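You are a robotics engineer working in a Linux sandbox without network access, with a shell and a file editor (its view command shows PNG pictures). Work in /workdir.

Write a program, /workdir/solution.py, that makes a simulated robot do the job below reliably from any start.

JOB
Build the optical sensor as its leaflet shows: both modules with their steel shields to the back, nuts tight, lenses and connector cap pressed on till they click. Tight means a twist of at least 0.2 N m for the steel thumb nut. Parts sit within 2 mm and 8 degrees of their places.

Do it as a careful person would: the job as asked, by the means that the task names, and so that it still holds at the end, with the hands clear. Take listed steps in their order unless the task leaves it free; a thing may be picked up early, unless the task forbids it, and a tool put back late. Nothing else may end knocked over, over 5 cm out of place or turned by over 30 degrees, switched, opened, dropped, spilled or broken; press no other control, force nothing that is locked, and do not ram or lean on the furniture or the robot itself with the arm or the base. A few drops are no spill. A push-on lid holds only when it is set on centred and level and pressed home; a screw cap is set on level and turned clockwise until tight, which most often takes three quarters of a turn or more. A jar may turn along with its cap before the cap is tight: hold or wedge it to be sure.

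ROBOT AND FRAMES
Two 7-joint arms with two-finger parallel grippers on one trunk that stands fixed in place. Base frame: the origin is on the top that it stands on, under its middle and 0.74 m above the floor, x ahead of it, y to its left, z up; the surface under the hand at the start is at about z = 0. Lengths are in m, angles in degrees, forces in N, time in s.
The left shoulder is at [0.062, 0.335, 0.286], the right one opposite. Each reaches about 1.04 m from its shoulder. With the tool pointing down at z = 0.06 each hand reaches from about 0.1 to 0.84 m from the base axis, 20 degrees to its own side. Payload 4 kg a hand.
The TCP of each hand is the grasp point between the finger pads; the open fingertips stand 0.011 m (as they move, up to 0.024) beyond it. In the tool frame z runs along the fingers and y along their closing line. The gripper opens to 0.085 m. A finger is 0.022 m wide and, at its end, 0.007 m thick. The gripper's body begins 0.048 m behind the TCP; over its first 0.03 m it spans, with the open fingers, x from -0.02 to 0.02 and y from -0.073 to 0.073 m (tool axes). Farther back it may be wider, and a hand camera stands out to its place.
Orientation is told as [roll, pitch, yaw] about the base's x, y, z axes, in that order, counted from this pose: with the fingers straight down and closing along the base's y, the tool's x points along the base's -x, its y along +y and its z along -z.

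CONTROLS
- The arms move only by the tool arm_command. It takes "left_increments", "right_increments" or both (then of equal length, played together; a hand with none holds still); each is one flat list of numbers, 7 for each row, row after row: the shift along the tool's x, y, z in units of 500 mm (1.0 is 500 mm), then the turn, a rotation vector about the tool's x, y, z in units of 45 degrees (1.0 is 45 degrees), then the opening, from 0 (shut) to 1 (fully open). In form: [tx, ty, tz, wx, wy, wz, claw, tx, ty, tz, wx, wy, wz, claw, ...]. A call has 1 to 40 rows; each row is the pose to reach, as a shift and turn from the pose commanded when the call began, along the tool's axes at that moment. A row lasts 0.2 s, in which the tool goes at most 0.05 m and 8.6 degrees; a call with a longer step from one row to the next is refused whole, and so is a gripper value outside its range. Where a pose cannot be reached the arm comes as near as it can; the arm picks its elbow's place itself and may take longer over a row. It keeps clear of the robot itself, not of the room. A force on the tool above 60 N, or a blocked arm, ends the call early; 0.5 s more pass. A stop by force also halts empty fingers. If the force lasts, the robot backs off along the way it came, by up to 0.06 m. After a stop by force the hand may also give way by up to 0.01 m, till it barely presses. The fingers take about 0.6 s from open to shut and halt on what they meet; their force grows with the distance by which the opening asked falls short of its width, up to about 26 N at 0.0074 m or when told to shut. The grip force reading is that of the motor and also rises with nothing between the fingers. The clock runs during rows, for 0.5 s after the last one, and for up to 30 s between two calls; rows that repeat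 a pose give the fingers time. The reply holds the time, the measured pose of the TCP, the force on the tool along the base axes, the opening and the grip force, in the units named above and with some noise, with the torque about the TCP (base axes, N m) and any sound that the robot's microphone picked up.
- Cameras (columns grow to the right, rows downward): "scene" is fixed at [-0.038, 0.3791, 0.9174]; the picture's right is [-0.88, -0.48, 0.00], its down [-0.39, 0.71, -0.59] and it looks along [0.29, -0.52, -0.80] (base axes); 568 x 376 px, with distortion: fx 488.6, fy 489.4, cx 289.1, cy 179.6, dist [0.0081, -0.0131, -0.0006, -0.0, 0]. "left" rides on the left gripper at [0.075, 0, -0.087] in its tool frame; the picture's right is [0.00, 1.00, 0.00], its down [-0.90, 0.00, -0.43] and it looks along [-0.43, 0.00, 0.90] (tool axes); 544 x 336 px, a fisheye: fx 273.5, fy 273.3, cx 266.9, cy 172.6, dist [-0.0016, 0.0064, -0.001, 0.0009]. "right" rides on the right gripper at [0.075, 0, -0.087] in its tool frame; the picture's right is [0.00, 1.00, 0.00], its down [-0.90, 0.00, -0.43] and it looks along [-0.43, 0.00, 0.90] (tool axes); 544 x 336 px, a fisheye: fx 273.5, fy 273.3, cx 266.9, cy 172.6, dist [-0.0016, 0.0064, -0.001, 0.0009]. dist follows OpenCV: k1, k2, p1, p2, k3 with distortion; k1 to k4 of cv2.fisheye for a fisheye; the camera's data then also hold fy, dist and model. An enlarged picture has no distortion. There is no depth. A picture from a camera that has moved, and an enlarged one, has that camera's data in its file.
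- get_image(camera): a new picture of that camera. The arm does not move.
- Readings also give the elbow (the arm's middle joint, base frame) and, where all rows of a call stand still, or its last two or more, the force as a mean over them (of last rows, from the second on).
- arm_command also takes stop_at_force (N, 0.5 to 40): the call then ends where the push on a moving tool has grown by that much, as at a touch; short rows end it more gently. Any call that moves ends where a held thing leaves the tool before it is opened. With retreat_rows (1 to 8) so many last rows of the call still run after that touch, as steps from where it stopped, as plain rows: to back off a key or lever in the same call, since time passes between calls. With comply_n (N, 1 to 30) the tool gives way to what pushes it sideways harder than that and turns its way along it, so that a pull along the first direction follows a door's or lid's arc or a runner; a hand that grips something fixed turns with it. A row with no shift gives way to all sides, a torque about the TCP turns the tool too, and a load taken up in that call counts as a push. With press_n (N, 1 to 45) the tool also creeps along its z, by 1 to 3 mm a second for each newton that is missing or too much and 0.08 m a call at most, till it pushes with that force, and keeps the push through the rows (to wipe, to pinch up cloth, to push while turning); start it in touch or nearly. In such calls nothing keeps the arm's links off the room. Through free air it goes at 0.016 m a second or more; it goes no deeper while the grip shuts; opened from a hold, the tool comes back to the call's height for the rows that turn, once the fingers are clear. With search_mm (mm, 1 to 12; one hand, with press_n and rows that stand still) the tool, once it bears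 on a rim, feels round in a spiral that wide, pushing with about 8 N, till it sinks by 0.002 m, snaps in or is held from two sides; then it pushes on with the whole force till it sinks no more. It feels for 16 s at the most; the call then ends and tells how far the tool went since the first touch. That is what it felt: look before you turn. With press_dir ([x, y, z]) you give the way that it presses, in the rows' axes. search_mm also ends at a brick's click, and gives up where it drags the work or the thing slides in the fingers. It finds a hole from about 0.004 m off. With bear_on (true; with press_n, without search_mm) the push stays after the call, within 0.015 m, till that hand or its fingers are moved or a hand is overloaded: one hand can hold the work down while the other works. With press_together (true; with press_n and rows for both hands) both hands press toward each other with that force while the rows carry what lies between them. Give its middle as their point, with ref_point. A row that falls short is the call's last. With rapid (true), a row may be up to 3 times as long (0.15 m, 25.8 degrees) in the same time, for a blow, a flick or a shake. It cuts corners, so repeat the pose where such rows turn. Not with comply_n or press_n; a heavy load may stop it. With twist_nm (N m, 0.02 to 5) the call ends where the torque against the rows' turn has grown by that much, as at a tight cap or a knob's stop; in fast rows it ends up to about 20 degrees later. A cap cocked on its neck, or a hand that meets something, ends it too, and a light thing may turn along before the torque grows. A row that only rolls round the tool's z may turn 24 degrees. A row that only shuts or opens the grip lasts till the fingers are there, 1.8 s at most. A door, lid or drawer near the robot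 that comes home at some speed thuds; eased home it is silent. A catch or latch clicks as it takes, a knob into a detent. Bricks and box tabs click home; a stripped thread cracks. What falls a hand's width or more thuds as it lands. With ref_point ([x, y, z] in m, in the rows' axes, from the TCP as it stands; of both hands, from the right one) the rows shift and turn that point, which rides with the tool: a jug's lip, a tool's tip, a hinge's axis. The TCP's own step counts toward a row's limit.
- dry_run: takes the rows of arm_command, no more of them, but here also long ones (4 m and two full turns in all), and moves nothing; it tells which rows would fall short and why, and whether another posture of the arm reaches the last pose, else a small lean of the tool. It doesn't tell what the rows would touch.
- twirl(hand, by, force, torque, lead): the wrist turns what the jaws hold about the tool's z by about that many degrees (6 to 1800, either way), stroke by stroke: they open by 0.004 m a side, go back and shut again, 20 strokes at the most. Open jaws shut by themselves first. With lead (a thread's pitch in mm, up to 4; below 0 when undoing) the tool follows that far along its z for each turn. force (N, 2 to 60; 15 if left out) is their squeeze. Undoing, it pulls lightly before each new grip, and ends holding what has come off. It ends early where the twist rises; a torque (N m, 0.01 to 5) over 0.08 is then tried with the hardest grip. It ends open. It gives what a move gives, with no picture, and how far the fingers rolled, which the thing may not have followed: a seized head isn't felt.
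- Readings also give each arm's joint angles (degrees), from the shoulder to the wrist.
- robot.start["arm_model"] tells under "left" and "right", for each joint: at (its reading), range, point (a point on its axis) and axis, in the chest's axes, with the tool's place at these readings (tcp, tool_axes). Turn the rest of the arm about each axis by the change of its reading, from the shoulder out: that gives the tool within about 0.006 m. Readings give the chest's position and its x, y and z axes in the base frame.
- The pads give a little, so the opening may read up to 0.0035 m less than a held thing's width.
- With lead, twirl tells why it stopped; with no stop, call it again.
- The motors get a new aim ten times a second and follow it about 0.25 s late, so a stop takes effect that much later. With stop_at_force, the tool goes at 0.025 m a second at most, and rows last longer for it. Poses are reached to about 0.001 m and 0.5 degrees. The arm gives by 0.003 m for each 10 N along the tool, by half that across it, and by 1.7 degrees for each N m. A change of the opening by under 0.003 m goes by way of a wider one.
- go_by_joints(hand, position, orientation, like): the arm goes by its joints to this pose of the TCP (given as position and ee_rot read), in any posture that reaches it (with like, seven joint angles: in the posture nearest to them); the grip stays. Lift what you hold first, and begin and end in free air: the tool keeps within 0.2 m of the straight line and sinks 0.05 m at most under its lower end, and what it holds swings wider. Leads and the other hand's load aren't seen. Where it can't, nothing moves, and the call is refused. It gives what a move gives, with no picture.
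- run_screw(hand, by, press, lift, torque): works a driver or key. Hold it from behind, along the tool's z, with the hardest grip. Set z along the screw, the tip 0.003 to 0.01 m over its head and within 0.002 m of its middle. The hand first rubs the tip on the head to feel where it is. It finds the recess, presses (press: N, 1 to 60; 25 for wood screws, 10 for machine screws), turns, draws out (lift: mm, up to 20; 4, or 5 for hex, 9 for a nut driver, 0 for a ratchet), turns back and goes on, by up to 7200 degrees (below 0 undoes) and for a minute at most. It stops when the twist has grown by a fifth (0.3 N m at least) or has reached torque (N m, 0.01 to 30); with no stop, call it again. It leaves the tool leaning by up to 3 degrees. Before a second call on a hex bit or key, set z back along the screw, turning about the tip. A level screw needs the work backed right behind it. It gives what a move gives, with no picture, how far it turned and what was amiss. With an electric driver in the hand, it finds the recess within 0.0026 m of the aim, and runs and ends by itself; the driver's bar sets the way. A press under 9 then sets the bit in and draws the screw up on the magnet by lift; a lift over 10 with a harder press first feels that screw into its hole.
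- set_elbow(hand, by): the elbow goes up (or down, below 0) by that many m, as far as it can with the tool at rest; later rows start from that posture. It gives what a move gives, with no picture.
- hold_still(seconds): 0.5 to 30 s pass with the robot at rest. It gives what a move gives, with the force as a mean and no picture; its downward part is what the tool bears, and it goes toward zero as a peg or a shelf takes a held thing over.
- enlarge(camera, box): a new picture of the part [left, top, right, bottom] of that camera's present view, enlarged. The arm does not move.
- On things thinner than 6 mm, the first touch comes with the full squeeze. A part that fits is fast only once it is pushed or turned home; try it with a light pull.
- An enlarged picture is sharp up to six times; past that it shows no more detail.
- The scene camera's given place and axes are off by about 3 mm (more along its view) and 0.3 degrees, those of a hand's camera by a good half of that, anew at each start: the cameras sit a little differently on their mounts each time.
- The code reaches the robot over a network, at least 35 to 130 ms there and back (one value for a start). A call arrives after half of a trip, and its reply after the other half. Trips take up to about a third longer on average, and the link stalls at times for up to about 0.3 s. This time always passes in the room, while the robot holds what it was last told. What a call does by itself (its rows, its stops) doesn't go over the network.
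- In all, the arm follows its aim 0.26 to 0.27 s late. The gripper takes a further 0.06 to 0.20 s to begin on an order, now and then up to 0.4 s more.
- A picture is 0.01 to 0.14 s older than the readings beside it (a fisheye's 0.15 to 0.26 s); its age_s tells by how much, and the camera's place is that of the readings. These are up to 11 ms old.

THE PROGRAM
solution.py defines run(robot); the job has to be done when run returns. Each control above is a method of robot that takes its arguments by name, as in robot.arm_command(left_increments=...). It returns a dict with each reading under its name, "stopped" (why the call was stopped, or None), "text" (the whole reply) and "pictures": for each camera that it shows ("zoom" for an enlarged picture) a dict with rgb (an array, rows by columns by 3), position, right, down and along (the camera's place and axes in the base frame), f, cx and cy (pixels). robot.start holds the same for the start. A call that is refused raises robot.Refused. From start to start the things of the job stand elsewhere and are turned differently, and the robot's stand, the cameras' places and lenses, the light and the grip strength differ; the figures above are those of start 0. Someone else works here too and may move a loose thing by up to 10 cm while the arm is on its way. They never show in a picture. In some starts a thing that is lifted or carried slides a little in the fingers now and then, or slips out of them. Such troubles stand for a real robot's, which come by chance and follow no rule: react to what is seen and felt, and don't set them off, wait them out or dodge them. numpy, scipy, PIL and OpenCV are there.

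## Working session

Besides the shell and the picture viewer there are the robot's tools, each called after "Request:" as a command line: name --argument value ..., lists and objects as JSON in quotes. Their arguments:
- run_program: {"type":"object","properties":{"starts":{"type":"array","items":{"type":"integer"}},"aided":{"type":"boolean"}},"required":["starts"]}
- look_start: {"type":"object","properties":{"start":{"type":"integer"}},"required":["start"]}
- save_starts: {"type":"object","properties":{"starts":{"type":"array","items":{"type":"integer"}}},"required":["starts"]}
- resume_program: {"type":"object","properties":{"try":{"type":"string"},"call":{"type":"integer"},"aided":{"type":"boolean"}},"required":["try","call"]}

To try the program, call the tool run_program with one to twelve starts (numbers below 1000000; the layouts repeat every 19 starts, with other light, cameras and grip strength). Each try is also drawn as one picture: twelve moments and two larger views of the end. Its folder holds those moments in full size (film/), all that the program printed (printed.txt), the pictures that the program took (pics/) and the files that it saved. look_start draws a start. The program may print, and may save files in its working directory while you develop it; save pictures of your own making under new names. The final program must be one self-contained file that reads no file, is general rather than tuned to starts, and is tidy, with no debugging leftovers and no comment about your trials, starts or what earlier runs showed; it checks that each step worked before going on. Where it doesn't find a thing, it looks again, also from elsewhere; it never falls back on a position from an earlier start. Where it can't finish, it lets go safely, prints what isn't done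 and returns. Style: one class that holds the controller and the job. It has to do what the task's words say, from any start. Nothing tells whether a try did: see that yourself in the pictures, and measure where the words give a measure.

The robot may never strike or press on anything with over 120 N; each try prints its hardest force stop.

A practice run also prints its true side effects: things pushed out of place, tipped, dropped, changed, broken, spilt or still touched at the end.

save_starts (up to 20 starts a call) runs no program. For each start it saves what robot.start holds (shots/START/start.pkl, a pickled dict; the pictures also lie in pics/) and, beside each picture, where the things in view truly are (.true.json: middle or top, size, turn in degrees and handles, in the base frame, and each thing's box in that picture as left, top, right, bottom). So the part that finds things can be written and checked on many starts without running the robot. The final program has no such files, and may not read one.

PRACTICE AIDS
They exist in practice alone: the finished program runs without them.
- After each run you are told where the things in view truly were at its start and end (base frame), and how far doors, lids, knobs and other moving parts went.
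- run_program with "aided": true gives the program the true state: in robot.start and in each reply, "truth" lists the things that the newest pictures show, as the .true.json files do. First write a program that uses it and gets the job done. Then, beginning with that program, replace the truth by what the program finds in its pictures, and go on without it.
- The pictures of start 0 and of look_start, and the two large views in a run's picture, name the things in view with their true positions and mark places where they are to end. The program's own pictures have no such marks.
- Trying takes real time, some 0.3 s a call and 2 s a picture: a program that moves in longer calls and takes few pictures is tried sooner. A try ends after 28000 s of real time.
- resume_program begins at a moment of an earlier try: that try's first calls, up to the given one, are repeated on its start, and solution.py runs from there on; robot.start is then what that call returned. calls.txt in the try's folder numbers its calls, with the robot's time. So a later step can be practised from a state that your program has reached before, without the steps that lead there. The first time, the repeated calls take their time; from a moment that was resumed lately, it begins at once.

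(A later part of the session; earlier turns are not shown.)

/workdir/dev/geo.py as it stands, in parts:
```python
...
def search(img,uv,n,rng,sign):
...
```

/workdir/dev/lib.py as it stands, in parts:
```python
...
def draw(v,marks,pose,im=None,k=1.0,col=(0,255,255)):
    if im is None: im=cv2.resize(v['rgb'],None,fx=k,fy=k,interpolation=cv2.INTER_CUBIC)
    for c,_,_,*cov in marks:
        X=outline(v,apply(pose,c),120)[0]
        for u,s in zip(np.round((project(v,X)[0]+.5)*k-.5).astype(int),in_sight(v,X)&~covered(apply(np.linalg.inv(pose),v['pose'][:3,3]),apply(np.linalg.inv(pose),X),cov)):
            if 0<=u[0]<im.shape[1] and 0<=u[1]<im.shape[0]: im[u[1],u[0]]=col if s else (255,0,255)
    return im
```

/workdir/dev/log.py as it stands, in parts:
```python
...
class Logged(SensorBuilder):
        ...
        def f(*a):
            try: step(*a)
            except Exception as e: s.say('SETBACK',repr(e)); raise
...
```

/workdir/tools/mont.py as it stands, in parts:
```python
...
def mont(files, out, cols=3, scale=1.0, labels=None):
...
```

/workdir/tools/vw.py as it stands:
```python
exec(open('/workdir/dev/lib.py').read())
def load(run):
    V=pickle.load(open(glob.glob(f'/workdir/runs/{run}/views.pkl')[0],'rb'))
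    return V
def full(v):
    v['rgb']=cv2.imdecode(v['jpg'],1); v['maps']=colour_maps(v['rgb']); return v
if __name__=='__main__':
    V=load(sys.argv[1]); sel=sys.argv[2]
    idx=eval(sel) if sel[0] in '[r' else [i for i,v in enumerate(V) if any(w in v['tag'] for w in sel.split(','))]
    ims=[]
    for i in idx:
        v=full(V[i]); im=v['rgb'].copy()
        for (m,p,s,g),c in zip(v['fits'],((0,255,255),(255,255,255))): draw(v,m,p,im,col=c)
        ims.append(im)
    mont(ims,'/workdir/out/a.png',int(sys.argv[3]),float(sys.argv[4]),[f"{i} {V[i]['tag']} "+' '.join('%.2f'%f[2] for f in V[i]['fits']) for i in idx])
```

Request:
run_program --starts '[0,1,2,3,4,5,6,7,8,9,10,11]' --aided true

```text
start 0: the program ran to its end; ended at 1374 s after 739 calls; force stops 0; side effects: none; picture: runs/020_start0/film.png
truly, at the start (base frame, m): sensor base middle [0.372, -0.174, 0.028], turned -137.0 degrees; orange gasket middle [0.307, 0.025, 0.013], turned -100.0 degrees; circuit board middle [0.334, 0.237, 0.006], turned -51.0 degrees; light baffle middle [0.377, 0.128, 0.009], turned 164.0 degrees; sensor hood middle [0.459, -0.464, 0.015], turned -134.0 degrees; red emitter module middle [0.216, -0.102, 0.005], turned 159.0 degrees; yellow receiver module middle [0.103, 0.059, 0.005], turned 103.0 degrees; red lens barrel middle [0.232, -0.299, 0.009], turned -30.0 degrees; steel thumb nut middle [0.299, -0.425, 0.008], turned 6.0 degrees; yellow lens barrel middle [0.446, -0.294, 0.009], turned 39.0 degrees; steel thumb nut middle [0.153, -0.138, 0.008], turned 122.0 degrees; connector cap middle [0.18, -0.255, 0.009], turned 157.0 degrees; sensor leaflet middle [0.633, -0.108, 0.133], turned -90.0 degrees; gasket rest middle [0.307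, 0.025, 0.005], turned -100.0 degrees
truly, at the end (base frame, m): sensor base middle [0.373, -0.174, 0.028], turned -138.0 degrees; orange gasket middle [0.387, -0.159, 0.01], turned -138.0 degrees; circuit board middle [0.387, -0.161, 0.018], turned -138.0 degrees; light baffle middle [0.387, -0.161, 0.029], turned -138.0 degrees; sensor hood middle [0.388, -0.16, 0.028], turned -138.0 degrees; red emitter module middle [0.402, -0.148, 0.025], turned -137.0 degrees; red lens barrel middle [0.402, -0.147, 0.048], turned -34.0 degrees; steel thumb nut middle [0.349, -0.195, 0.05], turned -81.0 degrees; yellow lens barrel middle [0.374, -0.173, 0.048], turned 65.0 degrees; steel thumb nut middle [0.425, -0.125, 0.05], turned 119.0 degrees; connector cap middle [0.36, -0.3, 0.009], turned 22.0 degrees
Setback: the red module doesn't go in
Setback: the yellow module has left the fingers
Setback: the arm was stopped: stopped (right hand): the held thing left the tool; the commanded pose is now the measured one
Setback: the base isn't where it was
Setback: the base isn't where it was
Setback: the base isn't where it was
Not built in: cap

start 1: the program ran to its end; ended at 1312 s after 629 calls; force stops 0; side effects: none; picture: runs/020_start1/film.png
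truly, at the start (base frame, m): sensor base middle [0.163, -0.03, 0.028], turned 156.0 degrees; orange gasket middle [0.278, 0.145, 0.013], turned -80.0 degrees; circuit board middle [0.102, 0.163, 0.006], turned -133.0 degrees; light baffle middle [0.39, 0.026, 0.009], turned 67.0 degrees; sensor hood middle [0.325, -0.204, 0.015], turned 157.0 degrees; red emitter module middle [0.144, 0.264, 0.005], turned -50.0 degrees; yellow receiver module middle [0.151, 0.09, 0.005], turned -82.0 degrees; red lens barrel middle [0.123, -0.138, 0.009], turned -87.0 degrees; steel thumb nut middle [0.317, -0.076, 0.008], turned 72.0 degrees; yellow lens barrel middle [0.204, -0.287, 0.009], turned -99.0 degrees; steel thumb nut middle [0.203, -0.227, 0.008], turned -48.0 degrees; connector cap middle [0.248, -0.435, 0.009], turned 122.0 degrees; sensor leaflet middle [0.533, -0.083, 0.133], turned -90.0 degrees; gasket rest middle [0.278, 0.145, 0.005], turned -80.0 degrees
truly, at the end (base frame, m): sensor base middle [0.226, -0.029, 0.028], turned -148.0 degrees; orange gasket middle [0.242, -0.019, 0.01], turned -148.0 degrees; circuit board middle [0.242, -0.018, 0.018], turned -148.0 degrees; light baffle middle [0.242, -0.018, 0.029], turned 32.0 degrees; sensor hood middle [0.244, -0.018, 0.028], turned -148.0 degrees; red emitter module middle [0.258, -0.008, 0.025], turned -148.0 degrees; yellow receiver module middle [0.226, -0.028, 0.025], turned -148.0 degrees; red lens barrel middle [0.26, -0.008, 0.048], turned -49.0 degrees; steel thumb nut middle [0.198, -0.046, 0.05], turned 38.0 degrees; yellow lens barrel middle [0.227, -0.028, 0.048], turned -30.0 degrees; steel thumb nut middle [0.287, 0.009, 0.05], turned -79.0 degrees; connector cap middle [0.14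, 0.02, 0.009], turned 14.0 degrees
Setback: the base isn't where it was
Setback: the base isn't where it was
Setback: the base isn't where it was
Setback: the base isn't where it was
Setback: the base isn't where it was
Not built in: cap

start 2: the program ran to its end; ended at 317 s after 199 calls; force stops 0; side effects: none; picture: runs/020_start2/film.png
truly, at the start (base frame, m): sensor base middle [0.378, -0.415, 0.028], turned -45.0 degrees; orange gasket middle [0.46, 0.095, 0.013], turned -117.0 degrees; circuit board middle [0.169, 0.014, 0.006], turned 93.0 degrees; light baffle middle [0.379, -0.064, 0.009], turned 54.0 degrees; sensor hood middle [0.456, -0.2, 0.015], turned 111.0 degrees; red emitter module middle [0.353, -0.147, 0.005], turned -162.0 degrees; yellow receiver module middle [0.115, 0.233, 0.005], turned 162.0 degrees; red lens barrel middle [0.164, -0.283, 0.009], turned 69.0 degrees; steel thumb nut middle [0.242, -0.544, 0.008], turned -68.0 degrees; yellow lens barrel middle [0.184, -0.234, 0.009], turned 145.0 degrees; steel thumb nut middle [0.309, -0.218, 0.008], turned 15.0 degrees; connector cap middle [0.459, -0.07, 0.009], turned 149.0 degrees; sensor leaflet middle [0.635, -0.104, 0.133], turned -90.0 degrees; gasket rest middle [0.46, 0.095, 0.005], turned -117.0 degrees
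truly, at the end (base frame, m): sensor base middle [0.378, -0.415, 0.028], turned -45.0 degrees; orange gasket middle [0.364, -0.402, 0.011], turned 135.0 degrees; circuit board middle [0.401, -0.301, 0.006], turned 120.0 degrees; light baffle middle [0.379, -0.064, 0.009], turned 54.0 degrees; sensor hood middle [0.456, -0.2, 0.015], turned 111.0 degrees; red emitter module middle [0.353, -0.147, 0.005], turned -162.0 degrees; yellow receiver module middle [0.115, 0.233, 0.005], turned 162.0 degrees; red lens barrel middle [0.164, -0.283, 0.009], turned 69.0 degrees; steel thumb nut middle [0.242, -0.544, 0.008], turned -68.0 degrees; yellow lens barrel middle [0.184, -0.234, 0.009], turned 145.0 degrees; steel thumb nut middle [0.309, -0.218, 0.008], turned 15.0 degrees; connector cap middle [0.459, -0.07, 0.009], turned 149.0 degrees
Setback: the base isn't where it was
Setback: the base isn't where it was
Setback: the base isn't where it was
Not built in: board, red module, yellow module, baffle, hood, first nut, second nut, red lens, yellow lens, cap

start 3: the program ran to its end; ended at 976 s after 516 calls; force stops 0; side effects: none; picture: runs/020_start3/film.png
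truly, at the start (base frame, m): sensor base middle [0.41, -0.082, 0.028], turned -79.0 degrees; orange gasket middle [0.307, 0.185, 0.013], turned -75.0 degrees; circuit board middle [0.171, 0.236, 0.006], turned -83.0 degrees; light baffle middle [0.306, 0.088, 0.009], turned 120.0 degrees; sensor hood middle [0.265, -0.274, 0.015], turned 31.0 degrees; red emitter module middle [0.315, 0.351, 0.005], turned 51.0 degrees; yellow receiver module middle [0.116, 0.08, 0.005], turned -179.0 degrees; red lens barrel middle [0.3, 0.015, 0.009], turned 169.0 degrees; steel thumb nut middle [0.354, -0.479, 0.008], turned 10.0 degrees; yellow lens barrel middle [0.296, -0.402, 0.009], turned -82.0 degrees; steel thumb nut middle [0.252, -0.375, 0.008], turned -4.0 degrees; connector cap middle [0.245, -0.027, 0.009], turned 63.0 degrees; sensor leaflet middle [0.587, 0.027, 0.133], turned -90.0 degrees; gasket rest middle [0.307, 0.185, 0.005], turned -75.0 degrees
truly, at the end (base frame, m): sensor base middle [0.41, -0.082, 0.028], turned -79.0 degrees; orange gasket middle [0.406, -0.064, 0.01], turned -80.0 degrees; circuit board middle [0.406, -0.063, 0.018], turned -79.0 degrees; light baffle middle [0.406, -0.062, 0.029], turned 101.0 degrees; sensor hood middle [0.407, -0.063, 0.028], turned -79.0 degrees; red emitter module middle [0.403, -0.044, 0.025], turned -79.0 degrees; red lens barrel middle [0.3, 0.015, 0.009], turned 169.0 degrees; steel thumb nut middle [0.397, -0.012, 0.05], turned 38.0 degrees; yellow lens barrel middle [0.296, -0.402, 0.009], turned -82.0 degrees; steel thumb nut middle [0.26, -0.295, 0.008], turned -23.0 degrees; connector cap middle [0.245, -0.027, 0.009], turned 63.0 degrees
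Setback: the base isn't where it was
Setback: the base isn't where it was
Setback: the yellow module doesn't go in
Setback: the second nut has left the fingers
Setback: no hand can get at the second nut
Setback: no hand can get at the second nut
Not built in: second nut, red lens, yellow lens, cap

start 4: the program ran to its end; ended at 1095 s after 532 calls; force stops 0; side effects: none; picture: runs/020_start4/film.png
truly, at the start (base frame, m): sensor base middle [0.429, -0.176, 0.028], turned 119.0 degrees; orange gasket middle [0.396, 0.025, 0.013], turned -90.0 degrees; circuit board middle [0.481, 0.097, 0.006], turned -109.0 degrees; light baffle middle [0.307, 0.131, 0.009], turned 58.0 degrees; sensor hood middle [0.112, -0.152, 0.015], turned 41.0 degrees; red emitter module middle [0.223, -0.102, 0.005], turned 122.0 degrees; yellow receiver module middle [0.117, 0.105, 0.005], turned 83.0 degrees; red lens barrel middle [0.506, -0.42, 0.009], turned -173.0 degrees; steel thumb nut middle [0.405, -0.466, 0.008], turned -112.0 degrees; yellow lens barrel middle [0.24, -0.3, 0.009], turned 83.0 degrees; steel thumb nut middle [0.27, -0.243, 0.008], turned -96.0 degrees; connector cap middle [0.269, -0.148, 0.009], turned -122.0 degrees; sensor leaflet middle [0.632, -0.149, 0.133], turned -90.0 degrees; gasket rest middle [0.396, 0.025, 0.005], turned -90.0 degrees
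truly, at the end (base frame, m): sensor base middle [0.429, -0.177, 0.028], turned 118.0 degrees; orange gasket middle [0.439, -0.194, 0.01], turned -62.0 degrees; circuit board middle [0.439, -0.194, 0.018], turned 118.0 degrees; light baffle middle [0.439, -0.194, 0.029], turned -62.0 degrees; sensor hood middle [0.439, -0.195, 0.028], turned 118.0 degrees; red emitter module middle [0.448, -0.211, 0.025], turned 118.0 degrees; red lens barrel middle [0.448, -0.211, 0.048], turned 175.0 degrees; steel thumb nut middle [0.414, -0.148, 0.05], turned -126.0 degrees; yellow lens barrel middle [0.43, -0.178, 0.048], turned 120.0 degrees; steel thumb nut middle [0.463, -0.24, 0.05], turned 128.0 degrees; connector cap middle [0.319, -0.081, 0.009], turned -110.0 degrees
Setback: the base isn't where it was
Setback: the base isn't where it was
Setback: the base isn't where it was
Setback: the base isn't where it was
Not built in: cap

start 5: the program crashed; ended at 976 s after 412 calls; force stops 0; side effects: none; picture: runs/020_start5/film.png
truly, at the start (base frame, m): sensor base middle [0.419, -0.191, 0.028], turned 177.0 degrees; orange gasket middle [0.398, 0.018, 0.013], turned -55.0 degrees; circuit board middle [0.514, 0.147, 0.006], turned -144.0 degrees; light baffle middle [0.375, -0.105, 0.009], turned 46.0 degrees; sensor hood middle [0.198, -0.355, 0.015], turned 74.0 degrees; red emitter module middle [0.153, 0.087, 0.005], turned 38.0 degrees; yellow receiver module middle [0.239, 0.14, 0.005], turned 148.0 degrees; red lens barrel middle [0.315, -0.274, 0.009], turned -106.0 degrees; steel thumb nut middle [0.495, -0.11, 0.008], turned -152.0 degrees; yellow lens barrel middle [0.431, -0.296, 0.009], turned -151.0 degrees; steel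 thumb nut middle [0.388, -0.542, 0.008], turned -2.0 degrees; connector cap middle [0.375, -0.274, 0.009], turned 155.0 degrees; gasket rest middle [0.398, 0.018, 0.005], turned -55.0 degrees; sensor leaflet middle [0.63, -0.157, 0.133], turned -88.0 degrees
truly, at the end (base frame, m): sensor base middle [0.419, -0.19, 0.028], turned 177.0 degrees; orange gasket middle [0.439, -0.19, 0.01], turned -3.0 degrees; circuit board middle [0.439, -0.19, 0.018], turned 177.0 degrees; light baffle middle [0.438, -0.19, 0.029], turned -3.0 degrees; sensor hood middle [0.438, -0.19, 0.028], turned 176.0 degrees; yellow receiver module middle [0.42, -0.189, 0.025], turned 177.0 degrees; red lens barrel middle [0.457, -0.191, 0.048], turned -61.0 degrees; steel thumb nut middle [0.491, -0.193, 0.05], turned -130.0 degrees; yellow lens barrel middle [0.419, -0.189, 0.048], turned -123.0 degrees; steel thumb nut middle [0.387, -0.188, 0.05], turned 46.0 degrees; connector cap middle [0.375, -0.274, 0.009], turned 155.0 degrees; sensor leaflet middle [0.63, -0.157, 0.133], turned -88.0 degrees; gasket rest middle [0.398, 0.018, 0.005], turned -55.0 degrees
Setback: the yellow lens doesn't show in its place
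Traceback (most recent call last):
  File "solution.py", line 1179, in run
    try: b.build()
         ~~~~~~~^^
  File "solution.py", line 1098, in build
    if not self.attempt(self.mount, name):
           ~~~~~~~~~~~~^^^^^^^^^^^^^^^^^^
  File "solution.py", line 1176, in attempt
    return super().attempt(f,*a)
           ~~~~~~~~~~~~~~~^^^^^^
  File "solution.py", line 1088, in attempt
    step(*arguments)
    ~~~~^^^^^^^^^^^^
  File "solution.py", line 1174, in f
    try: step(*a)
         ~~~~^^^^
  File "solution.py", line 1049, in mount
    plan = self.plan(name)
  File "solution.py", line 836, in plan
    return self.best_plan(name, self.places[name], {hand: self.settings(hand, name) for hand in SIDE})
                                ~~~~~~~~~~~^^^^^^
KeyError: 'yellow lens'

start 6: the program ran to its end; ended at 134 s after 90 calls; force stops 0; side effects: none; picture: runs/020_start6/film.png
truly, at the start (base frame, m): sensor base middle [0.311, 0.167, 0.028], turned -77.0 degrees; orange gasket middle [0.464, 0.37, 0.013], turned -80.0 degrees; circuit board middle [0.367, 0.422, 0.006], turned 108.0 degrees; light baffle middle [0.121, 0.243, 0.009], turned 178.0 degrees; sensor hood middle [0.442, 0.025, 0.015], turned 121.0 degrees; red emitter module middle [0.334, 0.289, 0.005], turned 70.0 degrees; yellow receiver module middle [0.397, 0.121, 0.005], turned 115.0 degrees; red lens barrel middle [0.135, -0.115, 0.009], turned 128.0 degrees; steel thumb nut middle [0.3, -0.141, 0.008], turned -133.0 degrees; yellow lens barrel middle [0.227, -0.068, 0.009], turned 139.0 degrees; steel thumb nut middle [0.191, 0.223, 0.008], turned -59.0 degrees; connector cap middle [0.391, 0.223, 0.009], turned 83.0 degrees; gasket rest middle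 [0.464, 0.37, 0.005], turned -80.0 degrees; sensor leaflet middle [0.632, 0.151, 0.133], turned -90.0 degrees
truly, at the end (base frame, m): sensor base middle [0.311, 0.167, 0.028], turned -77.0 degrees; orange gasket middle [0.464, 0.37, 0.013], turned -80.0 degrees; circuit board middle [0.367, 0.422, 0.006], turned 108.0 degrees; light baffle middle [0.121, 0.243, 0.009], turned 178.0 degrees; sensor hood middle [0.442, 0.025, 0.015], turned 121.0 degrees; red emitter module middle [0.334, 0.289, 0.005], turned 70.0 degrees; yellow receiver module middle [0.397, 0.121, 0.005], turned 115.0 degrees; red lens barrel middle [0.135, -0.115, 0.009], turned 128.0 degrees; steel thumb nut middle [0.3, -0.141, 0.008], turned -133.0 degrees; yellow lens barrel middle [0.227, -0.068, 0.009], turned 139.0 degrees; steel thumb nut middle [0.191, 0.223, 0.008], turned -59.0 degrees; connector cap middle [0.391, 0.223, 0.009], turned 83.0 degrees
Setback: the base isn't where it was
Setback: the base isn't where it was
Setback: the base isn't where it was
Not built in: gasket, board, red module, yellow module, baffle, hood, first nut, second nut, red lens, yellow lens, cap

start 7: the program ran to its end; ended at 363 s after 220 calls; force stops 0; side effects: none; picture: runs/020_start7/film.png
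truly, at the start (base frame, m): sensor base middle [0.234, 0.059, 0.028], turned -32.0 degrees; orange gasket middle [0.319, 0.214, 0.013], turned -88.0 degrees; circuit board middle [0.164, 0.309, 0.006], turned -154.0 degrees; light baffle middle [0.277, 0.345, 0.009], turned 112.0 degrees; sensor hood middle [0.295, -0.366, 0.015], turned 28.0 degrees; red emitter module middle [0.19, 0.183, 0.005], turned -168.0 degrees; yellow receiver module middle [0.427, 0.25, 0.005], turned 170.0 degrees; red lens barrel middle [0.278, -0.213, 0.009], turned 15.0 degrees; steel thumb nut middle [0.181, -0.323, 0.008], turned -173.0 degrees; yellow lens barrel middle [0.249, -0.105, 0.009], turned -9.0 degrees; steel thumb nut middle [0.205, -0.454, 0.008], turned 121.0 degrees; connector cap middle [0.386, -0.276, 0.009], turned 164.0 degrees; sensor leaflet middle [0.524, -0.002, 0.133], turned -91.0 degrees; gasket rest middle [0.319, 0.214, 0.005], turned -88.0 degrees
truly, at the end (base frame, m): sensor base middle [0.234, 0.059, 0.028], turned -32.0 degrees; orange gasket middle [0.218, 0.069, 0.011], turned -32.0 degrees; circuit board middle [0.16, -0.021, 0.006], turned -30.0 degrees; light baffle middle [0.277, 0.345, 0.009], turned 112.0 degrees; sensor hood middle [0.295, -0.366, 0.015], turned 28.0 degrees; red emitter module middle [0.19, 0.183, 0.005], turned -168.0 degrees; yellow receiver module middle [0.427, 0.25, 0.005], turned 170.0 degrees; red lens barrel middle [0.278, -0.213, 0.009], turned 15.0 degrees; steel thumb nut middle [0.181, -0.323, 0.008], turned -173.0 degrees; yellow lens barrel middle [0.249, -0.105, 0.009], turned -9.0 degrees; steel thumb nut middle [0.205, -0.454, 0.008], turned 121.0 degrees; connector cap middle [0.386, -0.276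, 0.009], turned 164.0 degrees
Setback: the base isn't where it was
Setback: the base isn't where it was
Setback: the base isn't where it was
Not built in: board, red module, yellow module, baffle, hood, first nut, second nut, red lens, yellow lens, cap

start 8: the program ran to its end; ended at 1041 s after 478 calls; force stops 0; side effects: none; picture: runs/020_start8/film.png
truly, at the start (base frame, m): sensor base middle [0.415, -0.208, 0.028], turned -23.0 degrees; orange gasket middle [0.401, 0.016, 0.013], turned -73.0 degrees; circuit board middle [0.304, -0.076, 0.006], turned 73.0 degrees; light baffle middle [0.203, -0.091, 0.009], turned -66.0 degrees; sensor hood middle [0.236, -0.307, 0.015], turned 26.0 degrees; red emitter module middle [0.436, -0.096, 0.005], turned -54.0 degrees; yellow receiver module middle [0.149, 0.093, 0.005], turned -28.0 degrees; red lens barrel middle [0.443, -0.522, 0.009], turned -126.0 degrees; steel thumb nut middle [0.247, -0.159, 0.008], turned -102.0 degrees; yellow lens barrel middle [0.216, -0.428, 0.009], turned 30.0 degrees; steel thumb nut middle [0.318, -0.494, 0.008], turned -142.0 degrees; connector cap middle [0.121, -0.103, 0.009], turned 161.0 degrees; sensor leaflet middle [0.626, -0.171, 0.133], turned -91.0 degrees; gasket rest middle [0.401, 0.016, 0.005], turned -73.0 degrees
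truly, at the end (base frame, m): sensor base middle [0.417, -0.203, 0.028], turned -21.0 degrees; orange gasket middle [0.399, -0.197, 0.01], turned -20.0 degrees; circuit board middle [0.399, -0.196, 0.018], turned -21.0 degrees; light baffle middle [0.399, -0.196, 0.029], turned 159.0 degrees; sensor hood middle [0.399, -0.196, 0.028], turned -21.0 degrees; red emitter module middle [0.381, -0.189, 0.025], turned -22.0 degrees; red lens barrel middle [0.381, -0.189, 0.048], turned -48.0 degrees; steel thumb nut middle [0.35, -0.178, 0.05], turned -99.0 degrees; yellow lens barrel middle [0.417, -0.203, 0.048], turned 94.0 degrees; steel thumb nut middle [0.447, -0.215, 0.05], turned -148.0 degrees; connector cap middle [0.481, -0.227, 0.021], turned 105.0 degrees
Setback: the base isn't where it was
The sensor is built.

start 9: the program ran to its end; ended at 161 s after 114 calls; force stops 0; side effects: none; picture: runs/020_start9/film.png
truly, at the start (base frame, m): sensor base middle [0.251, -0.194, 0.028], turned -94.0 degrees; orange gasket middle [0.299, 0.202, 0.013], turned -82.0 degrees; circuit board middle [0.413, 0.175, 0.006], turned 70.0 degrees; light baffle middle [0.324, -0.155, 0.009], turned 133.0 degrees; sensor hood middle [0.468, -0.035, 0.015], turned -95.0 degrees; red emitter module middle [0.227, -0.043, 0.005], turned 120.0 degrees; yellow receiver module middle [0.193, 0.309, 0.005], turned 108.0 degrees; red lens barrel middle [0.354, -0.099, 0.009], turned 148.0 degrees; steel thumb nut middle [0.471, 0.077, 0.008], turned -160.0 degrees; yellow lens barrel middle [0.427, -0.272, 0.009], turned -149.0 degrees; steel thumb nut middle [0.358, 0.026, 0.008], turned 136.0 degrees; connector cap middle [0.391, -0.145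, 0.009], turned -175.0 degrees; sensor leaflet middle [0.632, 0.051, 0.133], turned -90.0 degrees; gasket rest middle [0.299, 0.202, 0.005], turned -82.0 degrees
truly, at the end (base frame, m): sensor base middle [0.251, -0.194, 0.028], turned -94.0 degrees; orange gasket middle [0.192, -0.142, 0.003], turned -93.0 degrees; circuit board middle [0.413, 0.175, 0.006], turned 70.0 degrees; light baffle middle [0.324, -0.155, 0.009], turned 133.0 degrees; sensor hood middle [0.468, -0.035, 0.015], turned -95.0 degrees; red emitter module middle [0.227, -0.043, 0.005], turned 120.0 degrees; yellow receiver module middle [0.193, 0.309, 0.005], turned 108.0 degrees; red lens barrel middle [0.354, -0.099, 0.009], turned 148.0 degrees; steel thumb nut middle [0.471, 0.077, 0.008], turned -160.0 degrees; yellow lens barrel middle [0.427, -0.272, 0.009], turned -149.0 degrees; steel thumb nut middle [0.358, 0.026, 0.008], turned 136.0 degrees; connector cap middle [0.391, -0.145, 0.009], turned -175.0 degrees
Setback: the gasket has left the fingers
Setback: no hand can get at the gasket
Setback: no hand can get at the gasket
Not built in: gasket, board, red module, yellow module, baffle, hood, first nut, second nut, red lens, yellow lens, cap

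start 10: the program ran to its end; ended at 1349 s after 734 calls; force stops 0; side effects: none; picture: runs/020_start10/film.png
truly, at the start (base frame, m): sensor base middle [0.351, 0.061, 0.028], turned -146.0 degrees; orange gasket middle [0.404, 0.218, 0.013], turned -100.0 degrees; circuit board middle [0.26, 0.472, 0.006], turned 136.0 degrees; light baffle middle [0.097, 0.024, 0.009], turned -175.0 degrees; sensor hood middle [0.39, -0.233, 0.015], turned -93.0 degrees; red emitter module middle [0.19, 0.139, 0.005], turned 126.0 degrees; yellow receiver module middle [0.216, 0.396, 0.005], turned -41.0 degrees; red lens barrel middle [0.207, 0.033, 0.009], turned -171.0 degrees; steel thumb nut middle [0.376, -0.113, 0.008], turned -90.0 degrees; yellow lens barrel middle [0.402, -0.342, 0.009], turned -65.0 degrees; steel thumb nut middle [0.112, -0.063, 0.008], turned -140.0 degrees; connector cap middle [0.286, -0.076, 0.009], turned 140.0 degrees; sensor leaflet middle [0.567, 0.059, 0.133], turned -93.0 degrees; gasket rest middle [0.404, 0.218, 0.005], turned -100.0 degrees
truly, at the end (base frame, m): sensor base middle [0.352, 0.062, 0.028], turned -145.0 degrees; orange gasket middle [0.369, 0.073, 0.01], turned -145.0 degrees; circuit board middle [0.368, 0.073, 0.018], turned -145.0 degrees; sensor hood middle [0.369, 0.073, 0.028], turned -145.0 degrees; red emitter module middle [0.383, 0.084, 0.025], turned -145.0 degrees; yellow receiver module middle [0.352, 0.062, 0.025], turned -145.0 degrees; red lens barrel middle [0.384, 0.084, 0.048], turned 54.0 degrees; steel thumb nut middle [0.325, 0.043, 0.05], turned -132.0 degrees; yellow lens barrel middle [0.353, 0.062, 0.048], turned 9.0 degrees; steel thumb nut middle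 [0.41, 0.102, 0.05], turned -154.0 degrees; connector cap middle [0.219, 0.0, 0.009], turned -161.0 degrees
Setback: the first nut isn't where it was
Setback: the red lens doesn't go in
Setback: the base isn't where it was
Setback: the base isn't where it was
Setback: the base isn't where it was
Not built in: cap

start 11: the program ran to its end; ended at 1062 s after 557 calls; force stops 0; side effects: none; picture: runs/020_start11/film.png
truly, at the start (base frame, m): sensor base middle [0.433, -0.163, 0.028], turned -2.0 degrees; orange gasket middle [0.419, 0.057, 0.013], turned -90.0 degrees; circuit board middle [0.376, -0.064, 0.006], turned 62.0 degrees; light baffle middle [0.426, 0.213, 0.009], turned -57.0 degrees; sensor hood middle [0.304, -0.496, 0.015], turned 18.0 degrees; red emitter module middle [0.343, -0.258, 0.005], turned -122.0 degrees; yellow receiver module middle [0.274, 0.196, 0.005], turned 148.0 degrees; red lens barrel middle [0.412, -0.314, 0.009], turned 165.0 degrees; steel thumb nut middle [0.386, -0.408, 0.008], turned -122.0 degrees; yellow lens barrel middle [0.243, -0.374, 0.009], turned 166.0 degrees; steel thumb nut middle [0.351, 0.019, 0.008], turned -7.0 degrees; connector cap middle [0.309, -0.317, 0.009], turned 52.0 degrees; sensor leaflet middle [0.632, -0.149, 0.133], turned -90.0 degrees; gasket rest middle [0.419, 0.057, 0.005], turned -90.0 degrees
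truly, at the end (base frame, m): sensor base middle [0.433, -0.163, 0.028], turned -3.0 degrees; orange gasket middle [0.413, -0.162, 0.01], turned 177.0 degrees; circuit board middle [0.414, -0.163, 0.018], turned -3.0 degrees; light baffle middle [0.413, -0.163, 0.029], turned -3.0 degrees; sensor hood middle [0.415, -0.162, 0.028], turned -3.0 degrees; red emitter module middle [0.395, -0.162, 0.025], turned -3.0 degrees; yellow receiver module middle [0.433, -0.164, 0.025], turned -3.0 degrees; red lens barrel middle [0.396, -0.161, 0.048], turned -158.0 degrees; steel thumb nut middle [0.466, -0.165, 0.05], turned -98.0 degrees; yellow lens barrel middle [0.219, -0.301, 0.009], turned -176.0 degrees; steel thumb nut middle [0.362, -0.16, 0.05], turned -55.0 degrees; connector cap middle [0.309, -0.317, 0.009], turned 52.0 degrees
Setback: the base isn't where it was
Setback: the base isn't where it was
Setback: the base isn't where it was
Setback: the base isn't where it was
Not built in: yellow lens, cap
```

```bash
cd /workdir; cat > tools/an.py <<'EOF'
import sys,glob,re
import numpy as np
def arr(s): return [np.array([float(x) for x in m.split()]) for m in re.findall(r'\[([-\d\. ]+)\]',s)]
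skip=sys.argv[2].split(',') if len(sys.argv)>2 else []
for d in sorted(glob.glob(f'/workdir/runs/{sys.argv[1]}*'),key=lambda d:(d.split('_')[0],int(d.split('start')[1].split('_')[0]))):
    print('==',d.split('/')[-1]); 
    for l in open(d+'/log.txt'):
        l=l.rstrip(); w=l.split(); k=w[2]; show=False
        if k=='.':
            show='left the tool' in l or 'blocked' in l or 'thud' in l or 'crack' in l or 'pop' in l
            l=re.sub(r'F \[.*?\] ','',l).replace('; the commanded pose is now the measured one','')
        sc=re.search(r's=([\d.]+)',l); sc=float(sc.group(1)) if sc else 1
        if k in('SETBACK','REFUSED','NOTE'): show=True; l=l.replace('RuntimeError','')
        if k=='spot': show=sc<0.66 
        if k=='inspect': show=sc<0.6 or float(re.search(r'/([\d.]+)',l).group(1))<0.7
        if k=='grip': a=arr(l); show=sc<0.7 or abs(a[0][0])>1.3 or abs(a[0][2])>1.8 or abs(a[1]).max()>2.5
        if k=='lowered': a=arr(l)[0]; show=a[2]<(-7.5 if 'nut' in l else -1.7)
        if k=='surveyed': show='[(' in l
        if show and k not in skip: print(re.sub(r' +',' ',l)[:170])
EOF
python3 tools/an.py 020 SETBACK
```

```text
== 020_start0
 151 #90 spot base v34 s=0.65 moved [0.4 0.2 0.2] T[ 0.7 -0.8 -0. 0.3] tilt 0
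 234 #153 lowered red module: off [-0.4 -0.3 -2. -0.1 0. -0.2]
 278 #185 grip red module v55 s=0.94 [-0.2 -0.8 -0.1] [ 0. 2.6 -0.1] T[ 0.2 -1. 0.2 0.5] tilt 0
 303 #202 spot yellow module v58 s=0.62 moved [-0.1 3.6 0.3] T[ 0.6 2.2 0. -0.3] tilt 0
 309 #207 . go_ r [146. 63.1 97.1] w0.0 g21 stopped (right hand): the held thing left the tool
 347 #244 grip yellow module v79 s=0.70 [-2.4 -0.7 0.6] [ 0. -5.8 0. ] T[ 0.6 4.2 -0.7 0.1] tilt 1
 390 #271 grip yellow module v85 s=0.96 [ 0.4 0.1 -0.3] [-0. 3. 0.2] T[-0.9 -0.1 -0.1 -0.2] tilt 0
 1068 #468 lowered red lens: off [ 0.6 -1.4 -2. 0.6 0. -0.1]
 1076 #477 grip red lens v129 s=0.90 [ 0.5 0. -0.1] [ 0. 3.6 -0. ] T[-0.9 -0.3 0.7 0. ] tilt 5
 1189 #555 spot base v143 s=0.54 moved [-0.3 0.7 0.5] T[-0.2 -0.7 0. 0.7] tilt 0
 1199 #559 grip cap v144 s=0.88 [ 2. 0.8 -1.5] [-0. 1.5 0. ] T[ 1.4 -0.6 1.2 -0. ] tilt 0
 1271 #652 spot base v202 s=0.58 moved [0.3 0.8 0.1] T[ 0. -0.8 0. 0.3] tilt 0
 1281 #656 grip cap v203 s=0.75 [ 0.9 0.7 -2.3] [-0. 1.6 0. ] T[ 0.6 0.1 1.4 -0. ] tilt 7
 1345 #726 spot base v243 s=0.56 moved [-0.4 -0.4 -0. ] T[-0.1 -1.3 0. 0.2] tilt 0
 1356 #730 grip cap v244 s=0.80 [ 1.6 0.5 -2.4] [-0. 2.1 0. ] T[-0.1 0.1 2. 0. ] tilt 0
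== 020_start1
 72 #35 spot base v20 s=0.62 moved [-0.1 -0.1 0.1] T[ 0.3 0.8 0. -0.5] tilt 0
 131 #67 spot base v40 s=0.58 moved [-0.1 0.2 0.1] T[ 0.2 0.9 0. -0.5] tilt 0
 189 #99 spot base v60 s=0.62 moved [ 0.2 -0.2 0. ] T[ 0.5 0.7 0. -0.6] tilt 0
 199 #105 grip base v61 s=0.69 [-1.3 0.4 -0.2] [ 0. -0.1 0.1] T[ 1. 0.5 0.3 -0.3] tilt 0
 386 #231 grip red module v90 s=0.95 [ 0.4 -0.6 0.1] [-0. 2.6 0.2] T[-0.2 0.5 -0.8 0.1] tilt 0
 471 #291 lowered baffle: off [ 1.2 0.7 -4. 0.3 -0.4 -0. ]
 517 #328 grip hood v111 s=0.98 [ 1.5 -0.8 -0.5] [0.1 0.1 0.1] T[-0. 0.5 0.7 -0.5] tilt 0
 1139 #517 spot base v150 s=0.58 moved [ 0.4 -0. -0.1] T[-0.4 -0.4 0. -0.2] tilt 0
 1207 #566 spot base v173 s=0.56 moved [-0.2 -1.4 0.2] T[-0.5 -0.4 0. -0.2] tilt 0
 1221 #570 grip cap v174 s=0.91 [ 0.9 0.4 -1.9] [-0. 0.7 0. ] T[ 0.7 -0.6 1.8 -0. ] tilt 3
 1278 #615 spot base v196 s=0.53 moved [-0.1 -1.5 0.3] T[-0.4 -0.6 0. -0. ] tilt 0
== 020_start2
 158 #92 spot base v34 s=0.60 moved [ 0. 0. -0.3] T[-0.1 0.1 -0. 0.1] tilt 0
 164 #96 grip board v35 s=0.96 [-1.8 -0.7 0.4] [ 0. -0.4 0.1] T[-1.5 0.5 0. -0.1] tilt 0
 214 #139 spot base v57 s=0.60 moved [ 0.5 -0.3 0.1] T[-0.2 -0.2 -0. 0.1] tilt 0
 287 #186 spot base v80 s=0.60 moved [ 0. -0.2 0.1] T[-0.1 0. -0. 0.1] tilt 0
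== 020_start3
 162 #90 spot base v34 s=0.57 moved [ 0.1 -0. 0.2] T[ 0.9 -0.3 -0. 0.3] tilt 0
 231 #137 spot base v57 s=0.62 moved [ 0.3 0. -0.1] T[ 0.5 -0.2 -0. -0.4] tilt 0
 302 #184 spot base v80 s=0.62 moved [ 0.8 -0.2 0.6] T[ 1. -0.4 -0. 0.4] tilt 0
 387 #239 grip red module v92 s=0.88 [1.9 0.4 0.6] [-0. 2.9 0.1] T[ 0.6 -0.8 -1.3 0.2] tilt 0
 428 #267 grip yellow module v98 s=0.85 [-0.6 0.1 -0.5] [ 0. 2.7 -0. ] T[ 1.3 -0.3 0.4 0.4] tilt 1
 452 #284 lowered yellow module: off [-0.2 -0.4 -2. -0.2 -0. 0. ]
 511 #329 grip yellow module v111 s=0.89 [-0.3 -0.2 -0.5] [ 0.1 2.6 -0.3] T[1.2 0.5 0.5 0.3] tilt 1
 937 #465 grip second nut v140 s=0.32 [ 0.7 -1.5 -0.2] [0. 0.5 0. ] T[ 0.5 -3.6 69.8 -0. ] tilt 0
 938 #466 . arm r {'stop_at_force': 5} [ 266.3 -300. 97.2] w0.0 g18 stopped in row 1 (right hand): the held thing left the tool
== 020_start4
 221 #151 grip yellow module v48 s=0.95 [ 0.4 -0.9 0.4] [-0. 2.7 0.1] T[-1.4 1.3 -0.6 0.2] tilt 1
 333 #230 grip hood v67 s=0.96 [-1.4 -0.6 1.1] [0. 0. 0.1] T[ 1.1 -0.3 -1.3 -0. ] tilt 0
 368 #254 spot base v71 s=0.52 moved [ 0.8 -0.1 -0.2] T[-0. 0. -0. -0.6] tilt 0
 937 #410 inspect yellow lens v115 s=0.79/0.47 base [-0.4 -0.3 -0. ] own [ -0.1 -0.1 -17.2] T[ 0.2 -1.2 -0. 0.6] tilt 0 T[ 1. -0.6 -0.7 0. ] tilt 0
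 956 #425 spot base v118 s=0.57 moved [ 0.8 0.1 -0. ] T[ 1. -1. -0. 0.6] tilt 0
 1012 #472 spot base v141 s=0.57 moved [-0.5 1.5 0.3] T[ 1. -1. -0. 0.6] tilt 0
 1068 #519 spot base v164 s=0.57 moved [-0.1 2. 0.2] T[ 1.1 -0.8 -0. 0.6] tilt 0
== 020_start5
 337 #208 grip hood v58 s=0.97 [-2.2 -0.8 2.1] [ 0. -0.2 -0.1] T[ 1.9 -0.6 -2.9 -0. ] tilt 0
 896 #348 grip red lens v89 s=0.80 [-0.2 0.9 -1.8] [-0. -9.2 -0. ] T[0. 1.3 1.6 0. ] tilt 0
 906 #353 lowered red lens: off [ 0.1 0.6 -3. 0.1 -0. -0.1]
 915 #362 grip red lens v92 s=0.92 [-0.3 -0.1 1.3] [-0. 5.6 -0. ] T[-0.4 1.3 1.8 -0. ] tilt 7
 924 #370 inspect red lens v93 s=0.73/0.47 base [-0.1 0.3 0. ] own [-0. -0.1 -4.9] T[-0.7 -0.1 0. -0.3] tilt 0 T[-1.2 1. -0.7 0. ] tilt 0
 948 #390 grip yellow lens v98 s=0.79 [-0.9 0.6 -1.6] [-0. -9.1 -0. ] T[0.4 0.9 1.1 0. ] tilt 0
 957 #395 lowered yellow lens: off [ 0.2 -0.2 -2.7 0. -0.1 0.3]
 966 #404 grip yellow lens v101 s=0.88 [-0.1 0. 1. ] [-0. 5.7 -0. ] T[-1.2 0.4 2.4 -0. ] tilt 6
 976 #412 inspect yellow lens v102 s=0.71/0.28 base [-0.1 0.3 0.1] own [-1.4 -0.5 -8.9] T[-1. -0.1 0. 0. ] tilt 0 T[-1.5 1. -0.7 0. ] tilt 0
== 020_start6
 51 #32 spot base v19 s=0.52 moved [ 4.3 0. -0.2] T[ 0.2 -2.3 -0. 0.3] tilt 0
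 91 #59 spot base v38 s=0.50 moved [-0.8 -0.7 0.1] T[ 0.2 -2.5 -0. 0.4] tilt 0
 124 #86 spot base v57 s=0.52 moved [ 4.3 -0.5 -0.2] T[ 0.1 -2.4 -0. 0.2] tilt 0
== 020_start7
 203 #112 spot base v38 s=0.58 moved [-0.2 0. 0.1] T[-0.8 -0. -0. -0.2] tilt 0
 208 #116 grip board v39 s=0.94 [ 1.6 -0. 0.5] [ 0. -0.3 -0.2] T[-0.2 -0. -0.8 0.1] tilt 0
 271 #159 spot base v61 s=0.60 moved [-2.6 1.3 0.3] T[-0.8 -0.1 -0. -0.2] tilt 0
 338 #206 spot base v84 s=0.53 moved [-2.9 1.6 0. ] T[-1.1 0.3 -0. -0.5] tilt 0
== 020_start8
 142 #90 spot base v34 s=0.60 moved [-0.1 -0.1 0.2] T[ 0.6 -0.2 0. 0.4] tilt 0
 205 #137 spot base v57 s=0.63 moved [1. 2.2 0.5] T[ 0.8 -0.2 -0. 0.5] tilt 0
 243 #170 grip red module v65 s=0.94 [-0.1 -0. 0.4] [ 0. 2.7 -0.2] T[ 2.5 -0.2 -0.7 -0.3] tilt 0
 280 #198 grip yellow module v71 s=0.92 [ 0.2 -0.2 -0.1] [ 0. 3. -0.1] T[ 1.4 -0.2 -0.9 0.2] tilt 0
 882 #370 grip red lens v108 s=0.82 [ 0.1 0.1 -1.6] [-0. -8.8 0. ] T[-1. -0.1 2.2 0. ] tilt 2
 895 #380 inspect red lens v109 s=0.88/0.66 base [-0.7 -0.4 -0.2] own [-0.2 0.1 14.9] T[ 0.4 -0.1 0. 0.1] tilt 0 T[-0.1 -1. -0.7 -0. ] tilt 0
 959 #425 grip yellow lens v118 s=0.81 [-1.1 0.4 -0.9] [-0. -9.2 -0. ] T[-2.5 -0.4 1.1 -0. ] tilt 0
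 968 #430 lowered yellow lens: off [ 0.6 0.5 -1.8 -0.3 0.1 -0. ]
 987 #447 inspect yellow lens v122 s=0.82/0.60 base [-0.3 0.4 0.1] own [ 0.1 0. 10.2] T[-1.4 0.1 0. 0.1] tilt 0 T[-1.9 0.1 -0.7 -0. ] tilt 0
 1031 #476 inspect cap v128 s=0.73/0.59 base [ 0.1 0.2 -0.5] own [ 0.4 -0. -4.7] T[-0.6 0.4 -0. 0. ] tilt 0 T[-0.4 -0.1 -0.9 -0. ] tilt 0
== 020_start9
 118 #89 . go_ l [ 176. -153.8 91.4] w0.4 g25 stopped (left hand): the held thing left the tool
== 020_start10
 280 #173 grip yellow module v50 s=1.00 [0. 0.3 0.4] [-0. 3.1 -0. ] T[ 0.8 -0.1 -0.1 0. ] tilt 0
 318 #200 grip yellow module v56 s=0.96 [1.5 0.6 0.2] [ 0. 2.4 -0.2] T[-0.1 0.3 -0.2 -0. ] tilt 0
 350 #219 spot baffle v59 s=0.62 moved [ 0.1 -0.1 0.1] T[-1.4 -0.4 -0. 0.6] tilt 0
 356 #225 grip baffle v60 s=0.96 [-0.4 0.6 -0.1] [ 0. -3. -0.1] T[-1.9 -0.4 -0.1 0. ] tilt 0
 476 #299 spot first nut v75 s=0.31 moved [ 1. -0.8 4.7] T[51.3 62. 0. 0. ] tilt 0
 1024 #469 grip red lens v138 s=0.96 [ 0.9 -0.3 -0.3] [-0. 7.6 0. ] T[ 0.4 -0.3 2. -0. ] tilt 10
 1033 #474 lowered red lens: off [-0.3 0.6 -2.5 -0.1 0.3 -0. ]
 1041 #483 grip red lens v141 s=0.95 [ 0.5 0.1 -0.1] [-0. 2.6 0. ] T[ 1.6 -0.2 0.8 -0. ] tilt 4
 1050 #488 lowered red lens: off [ 1. 1. -2.6 0.2 -0.4 -0.1]
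 1166 #573 spot base v158 s=0.52 moved [ 0.3 -0.6 -0.2] T[-0.5 0.5 -0. -0. ] tilt 0
 1244 #647 spot base v199 s=0.54 moved [-1.6 0.1 0. ] T[-0.6 0.7 0. -0.1] tilt 0
 1254 #651 grip cap v200 s=0.82 [-0.6 0.2 -2.4] [-0. 0.6 0. ] T[ 0.9 0. 2.2 -0. ] tilt 2
 1321 #721 spot base v240 s=0.53 moved [-0.8 0.4 0. ] T[-0.3 0.8 0. -0.1] tilt 0
 1331 #725 grip cap v241 s=0.86 [ 0.2 -0.2 -2.4] [ 0. 0.9 -0. ] T[ 0.4 -0.1 1.5 -0. ] tilt 1
== 020_start11
 139 #90 spot base v34 s=0.62 moved [ 0. 0. -0.1] T[-0.3 0.3 -0. -0.3] tilt 0
 209 #137 spot base v57 s=0.63 moved [ 1.7 -4.1 0.3] T[-0.2 0.3 -0. -0.2] tilt 0
 296 #198 grip yellow module v71 s=0.86 [-1.6 -0.1 -0. ] [-0. 2.4 0.2] T[-1.5 -0.3 -0.9 -0.1] tilt 1
 871 #357 grip red lens v104 s=0.85 [-0.8 -0.1 -1.8] [ 0. -9.2 0. ] T[-2.4 0.6 2.5 0. ] tilt 2
 914 #384 grip yellow lens v108 s=0.96 [-1.9 -1.2 3.2] [ 0. -0.1 -0. ] T[ 1.3 -0.8 -3.7 0. ] tilt 1
 934 #395 spot base v110 s=0.47 moved [-0. 0.6 0.2] T[-0.2 0.4 0. 0.1] tilt 0
 992 #474 spot base v165 s=0.48 moved [0.9 0.7 0.1] T[-0.5 0.3 -0. -0. ] tilt 0
 1051 #553 spot base v220 s=0.49 moved [0.8 0.7 0.1] T[-0.3 0.2 -0. 0. ] tilt 0
```

```bash
cd /workdir; cat > tools/vs.py <<'EOF'
exec(open('/workdir/tools/vw.py').read().split("if __name__")[0])
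# usage: vs.py RUN "start:view,start:view" cols scale [crop]
ims=[];lab=[];C={}
for it in sys.argv[2].split(','):
    s,i=it.split(':'); V=C.setdefault(s,None) or load(f'{sys.argv[1]}_start{s}'); C[s]=V; v=full(V[int(i)]); im=v['rgb'].copy()
    for (m,p,sc,g),c in zip(v['fits'],((0,255,255),(255,255,255))): draw(v,m,p,im,col=c)
    ims.append(im); lab.append(f"{it} {v['tag']} "+' '.join('%.2f'%f[2] for f in v['fits']))
mont(ims,'/workdir/out/a.png',int(sys.argv[3]),float(sys.argv[4]),lab)
EOF
python3 tools/vs.py 020 6:19,1:40,2:34,7:38,0:143,11:110 3 1.1
```

```text
(no output)
```

View /workdir/out/a.png

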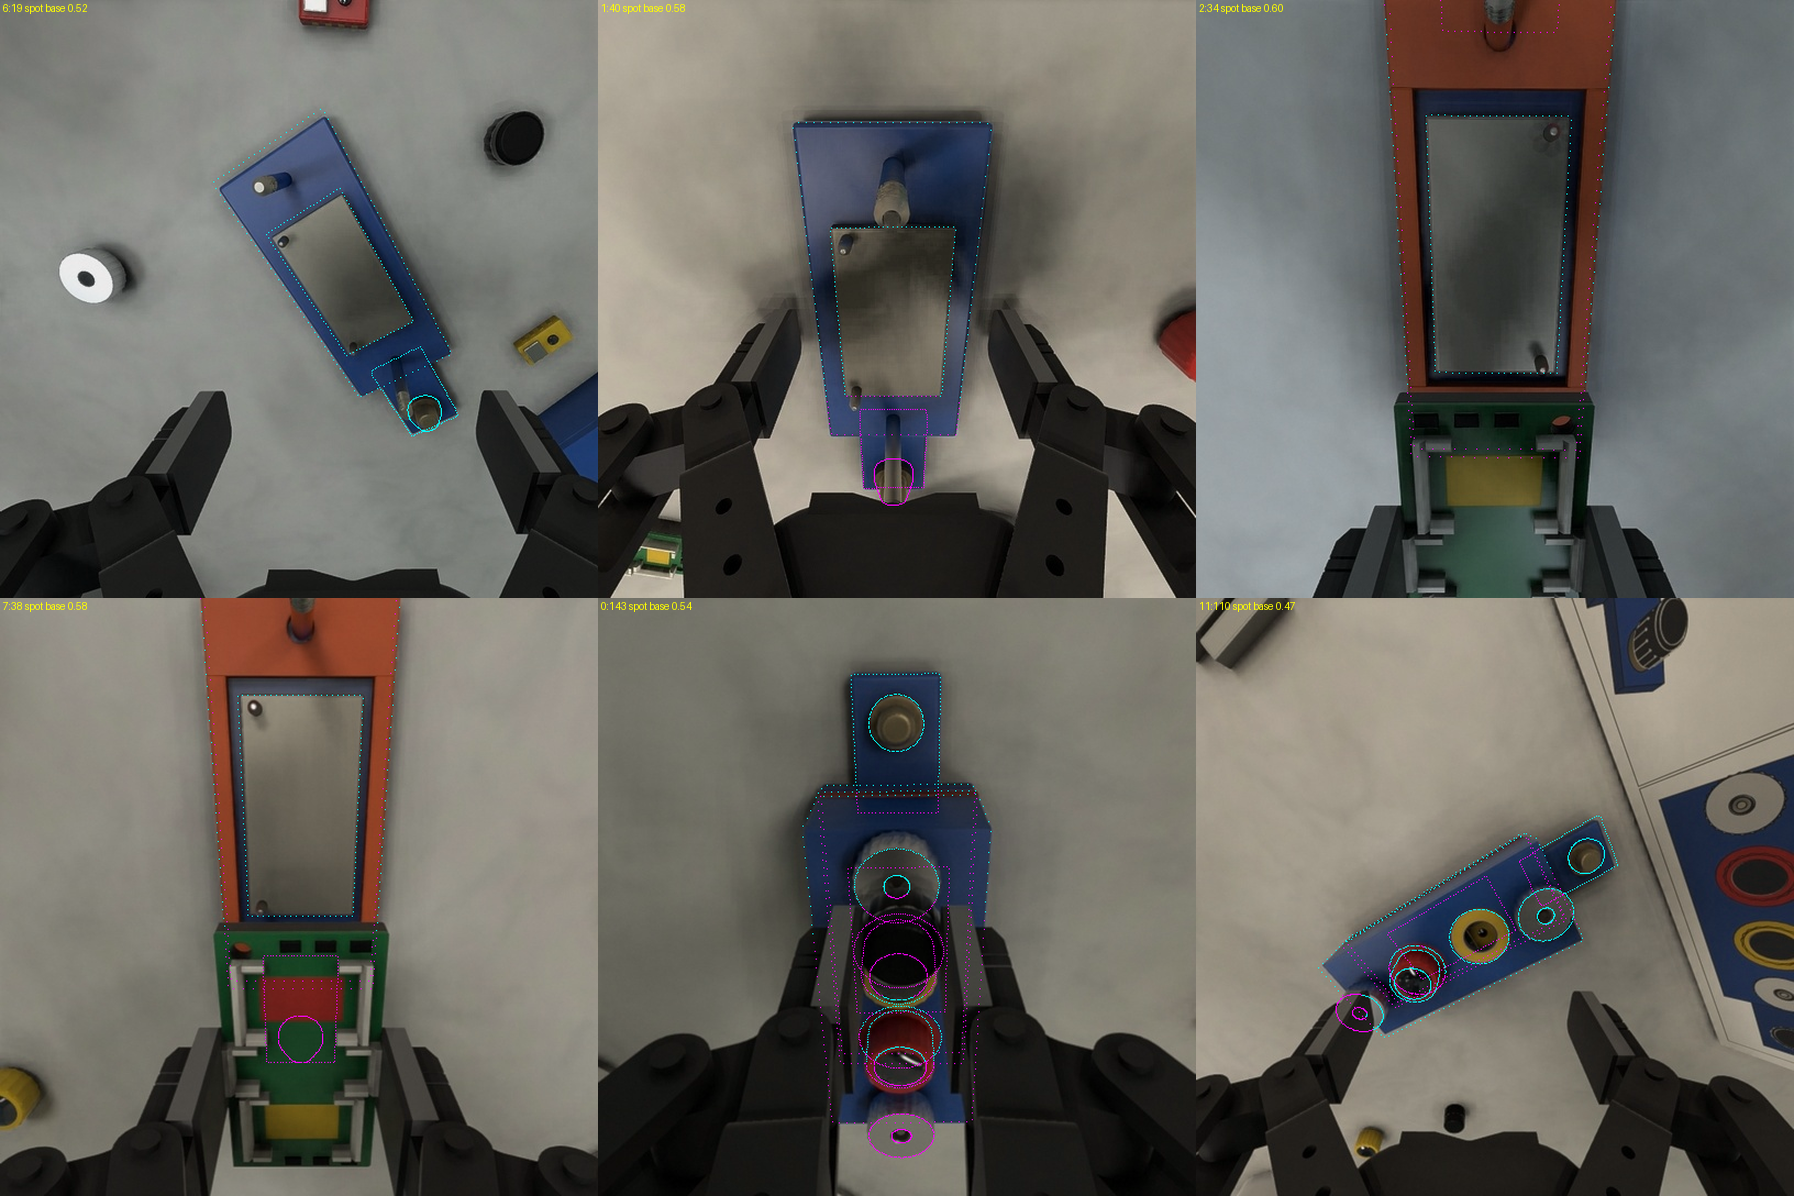

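```bash
cd /workdir; python3 tools/vs.py 020 5:89,5:92,8:118,10:138,11:108,0:144,0:203,0:58,0:79,3:92,5:102,8:128 4 0.82
```

```text
(no output)
```

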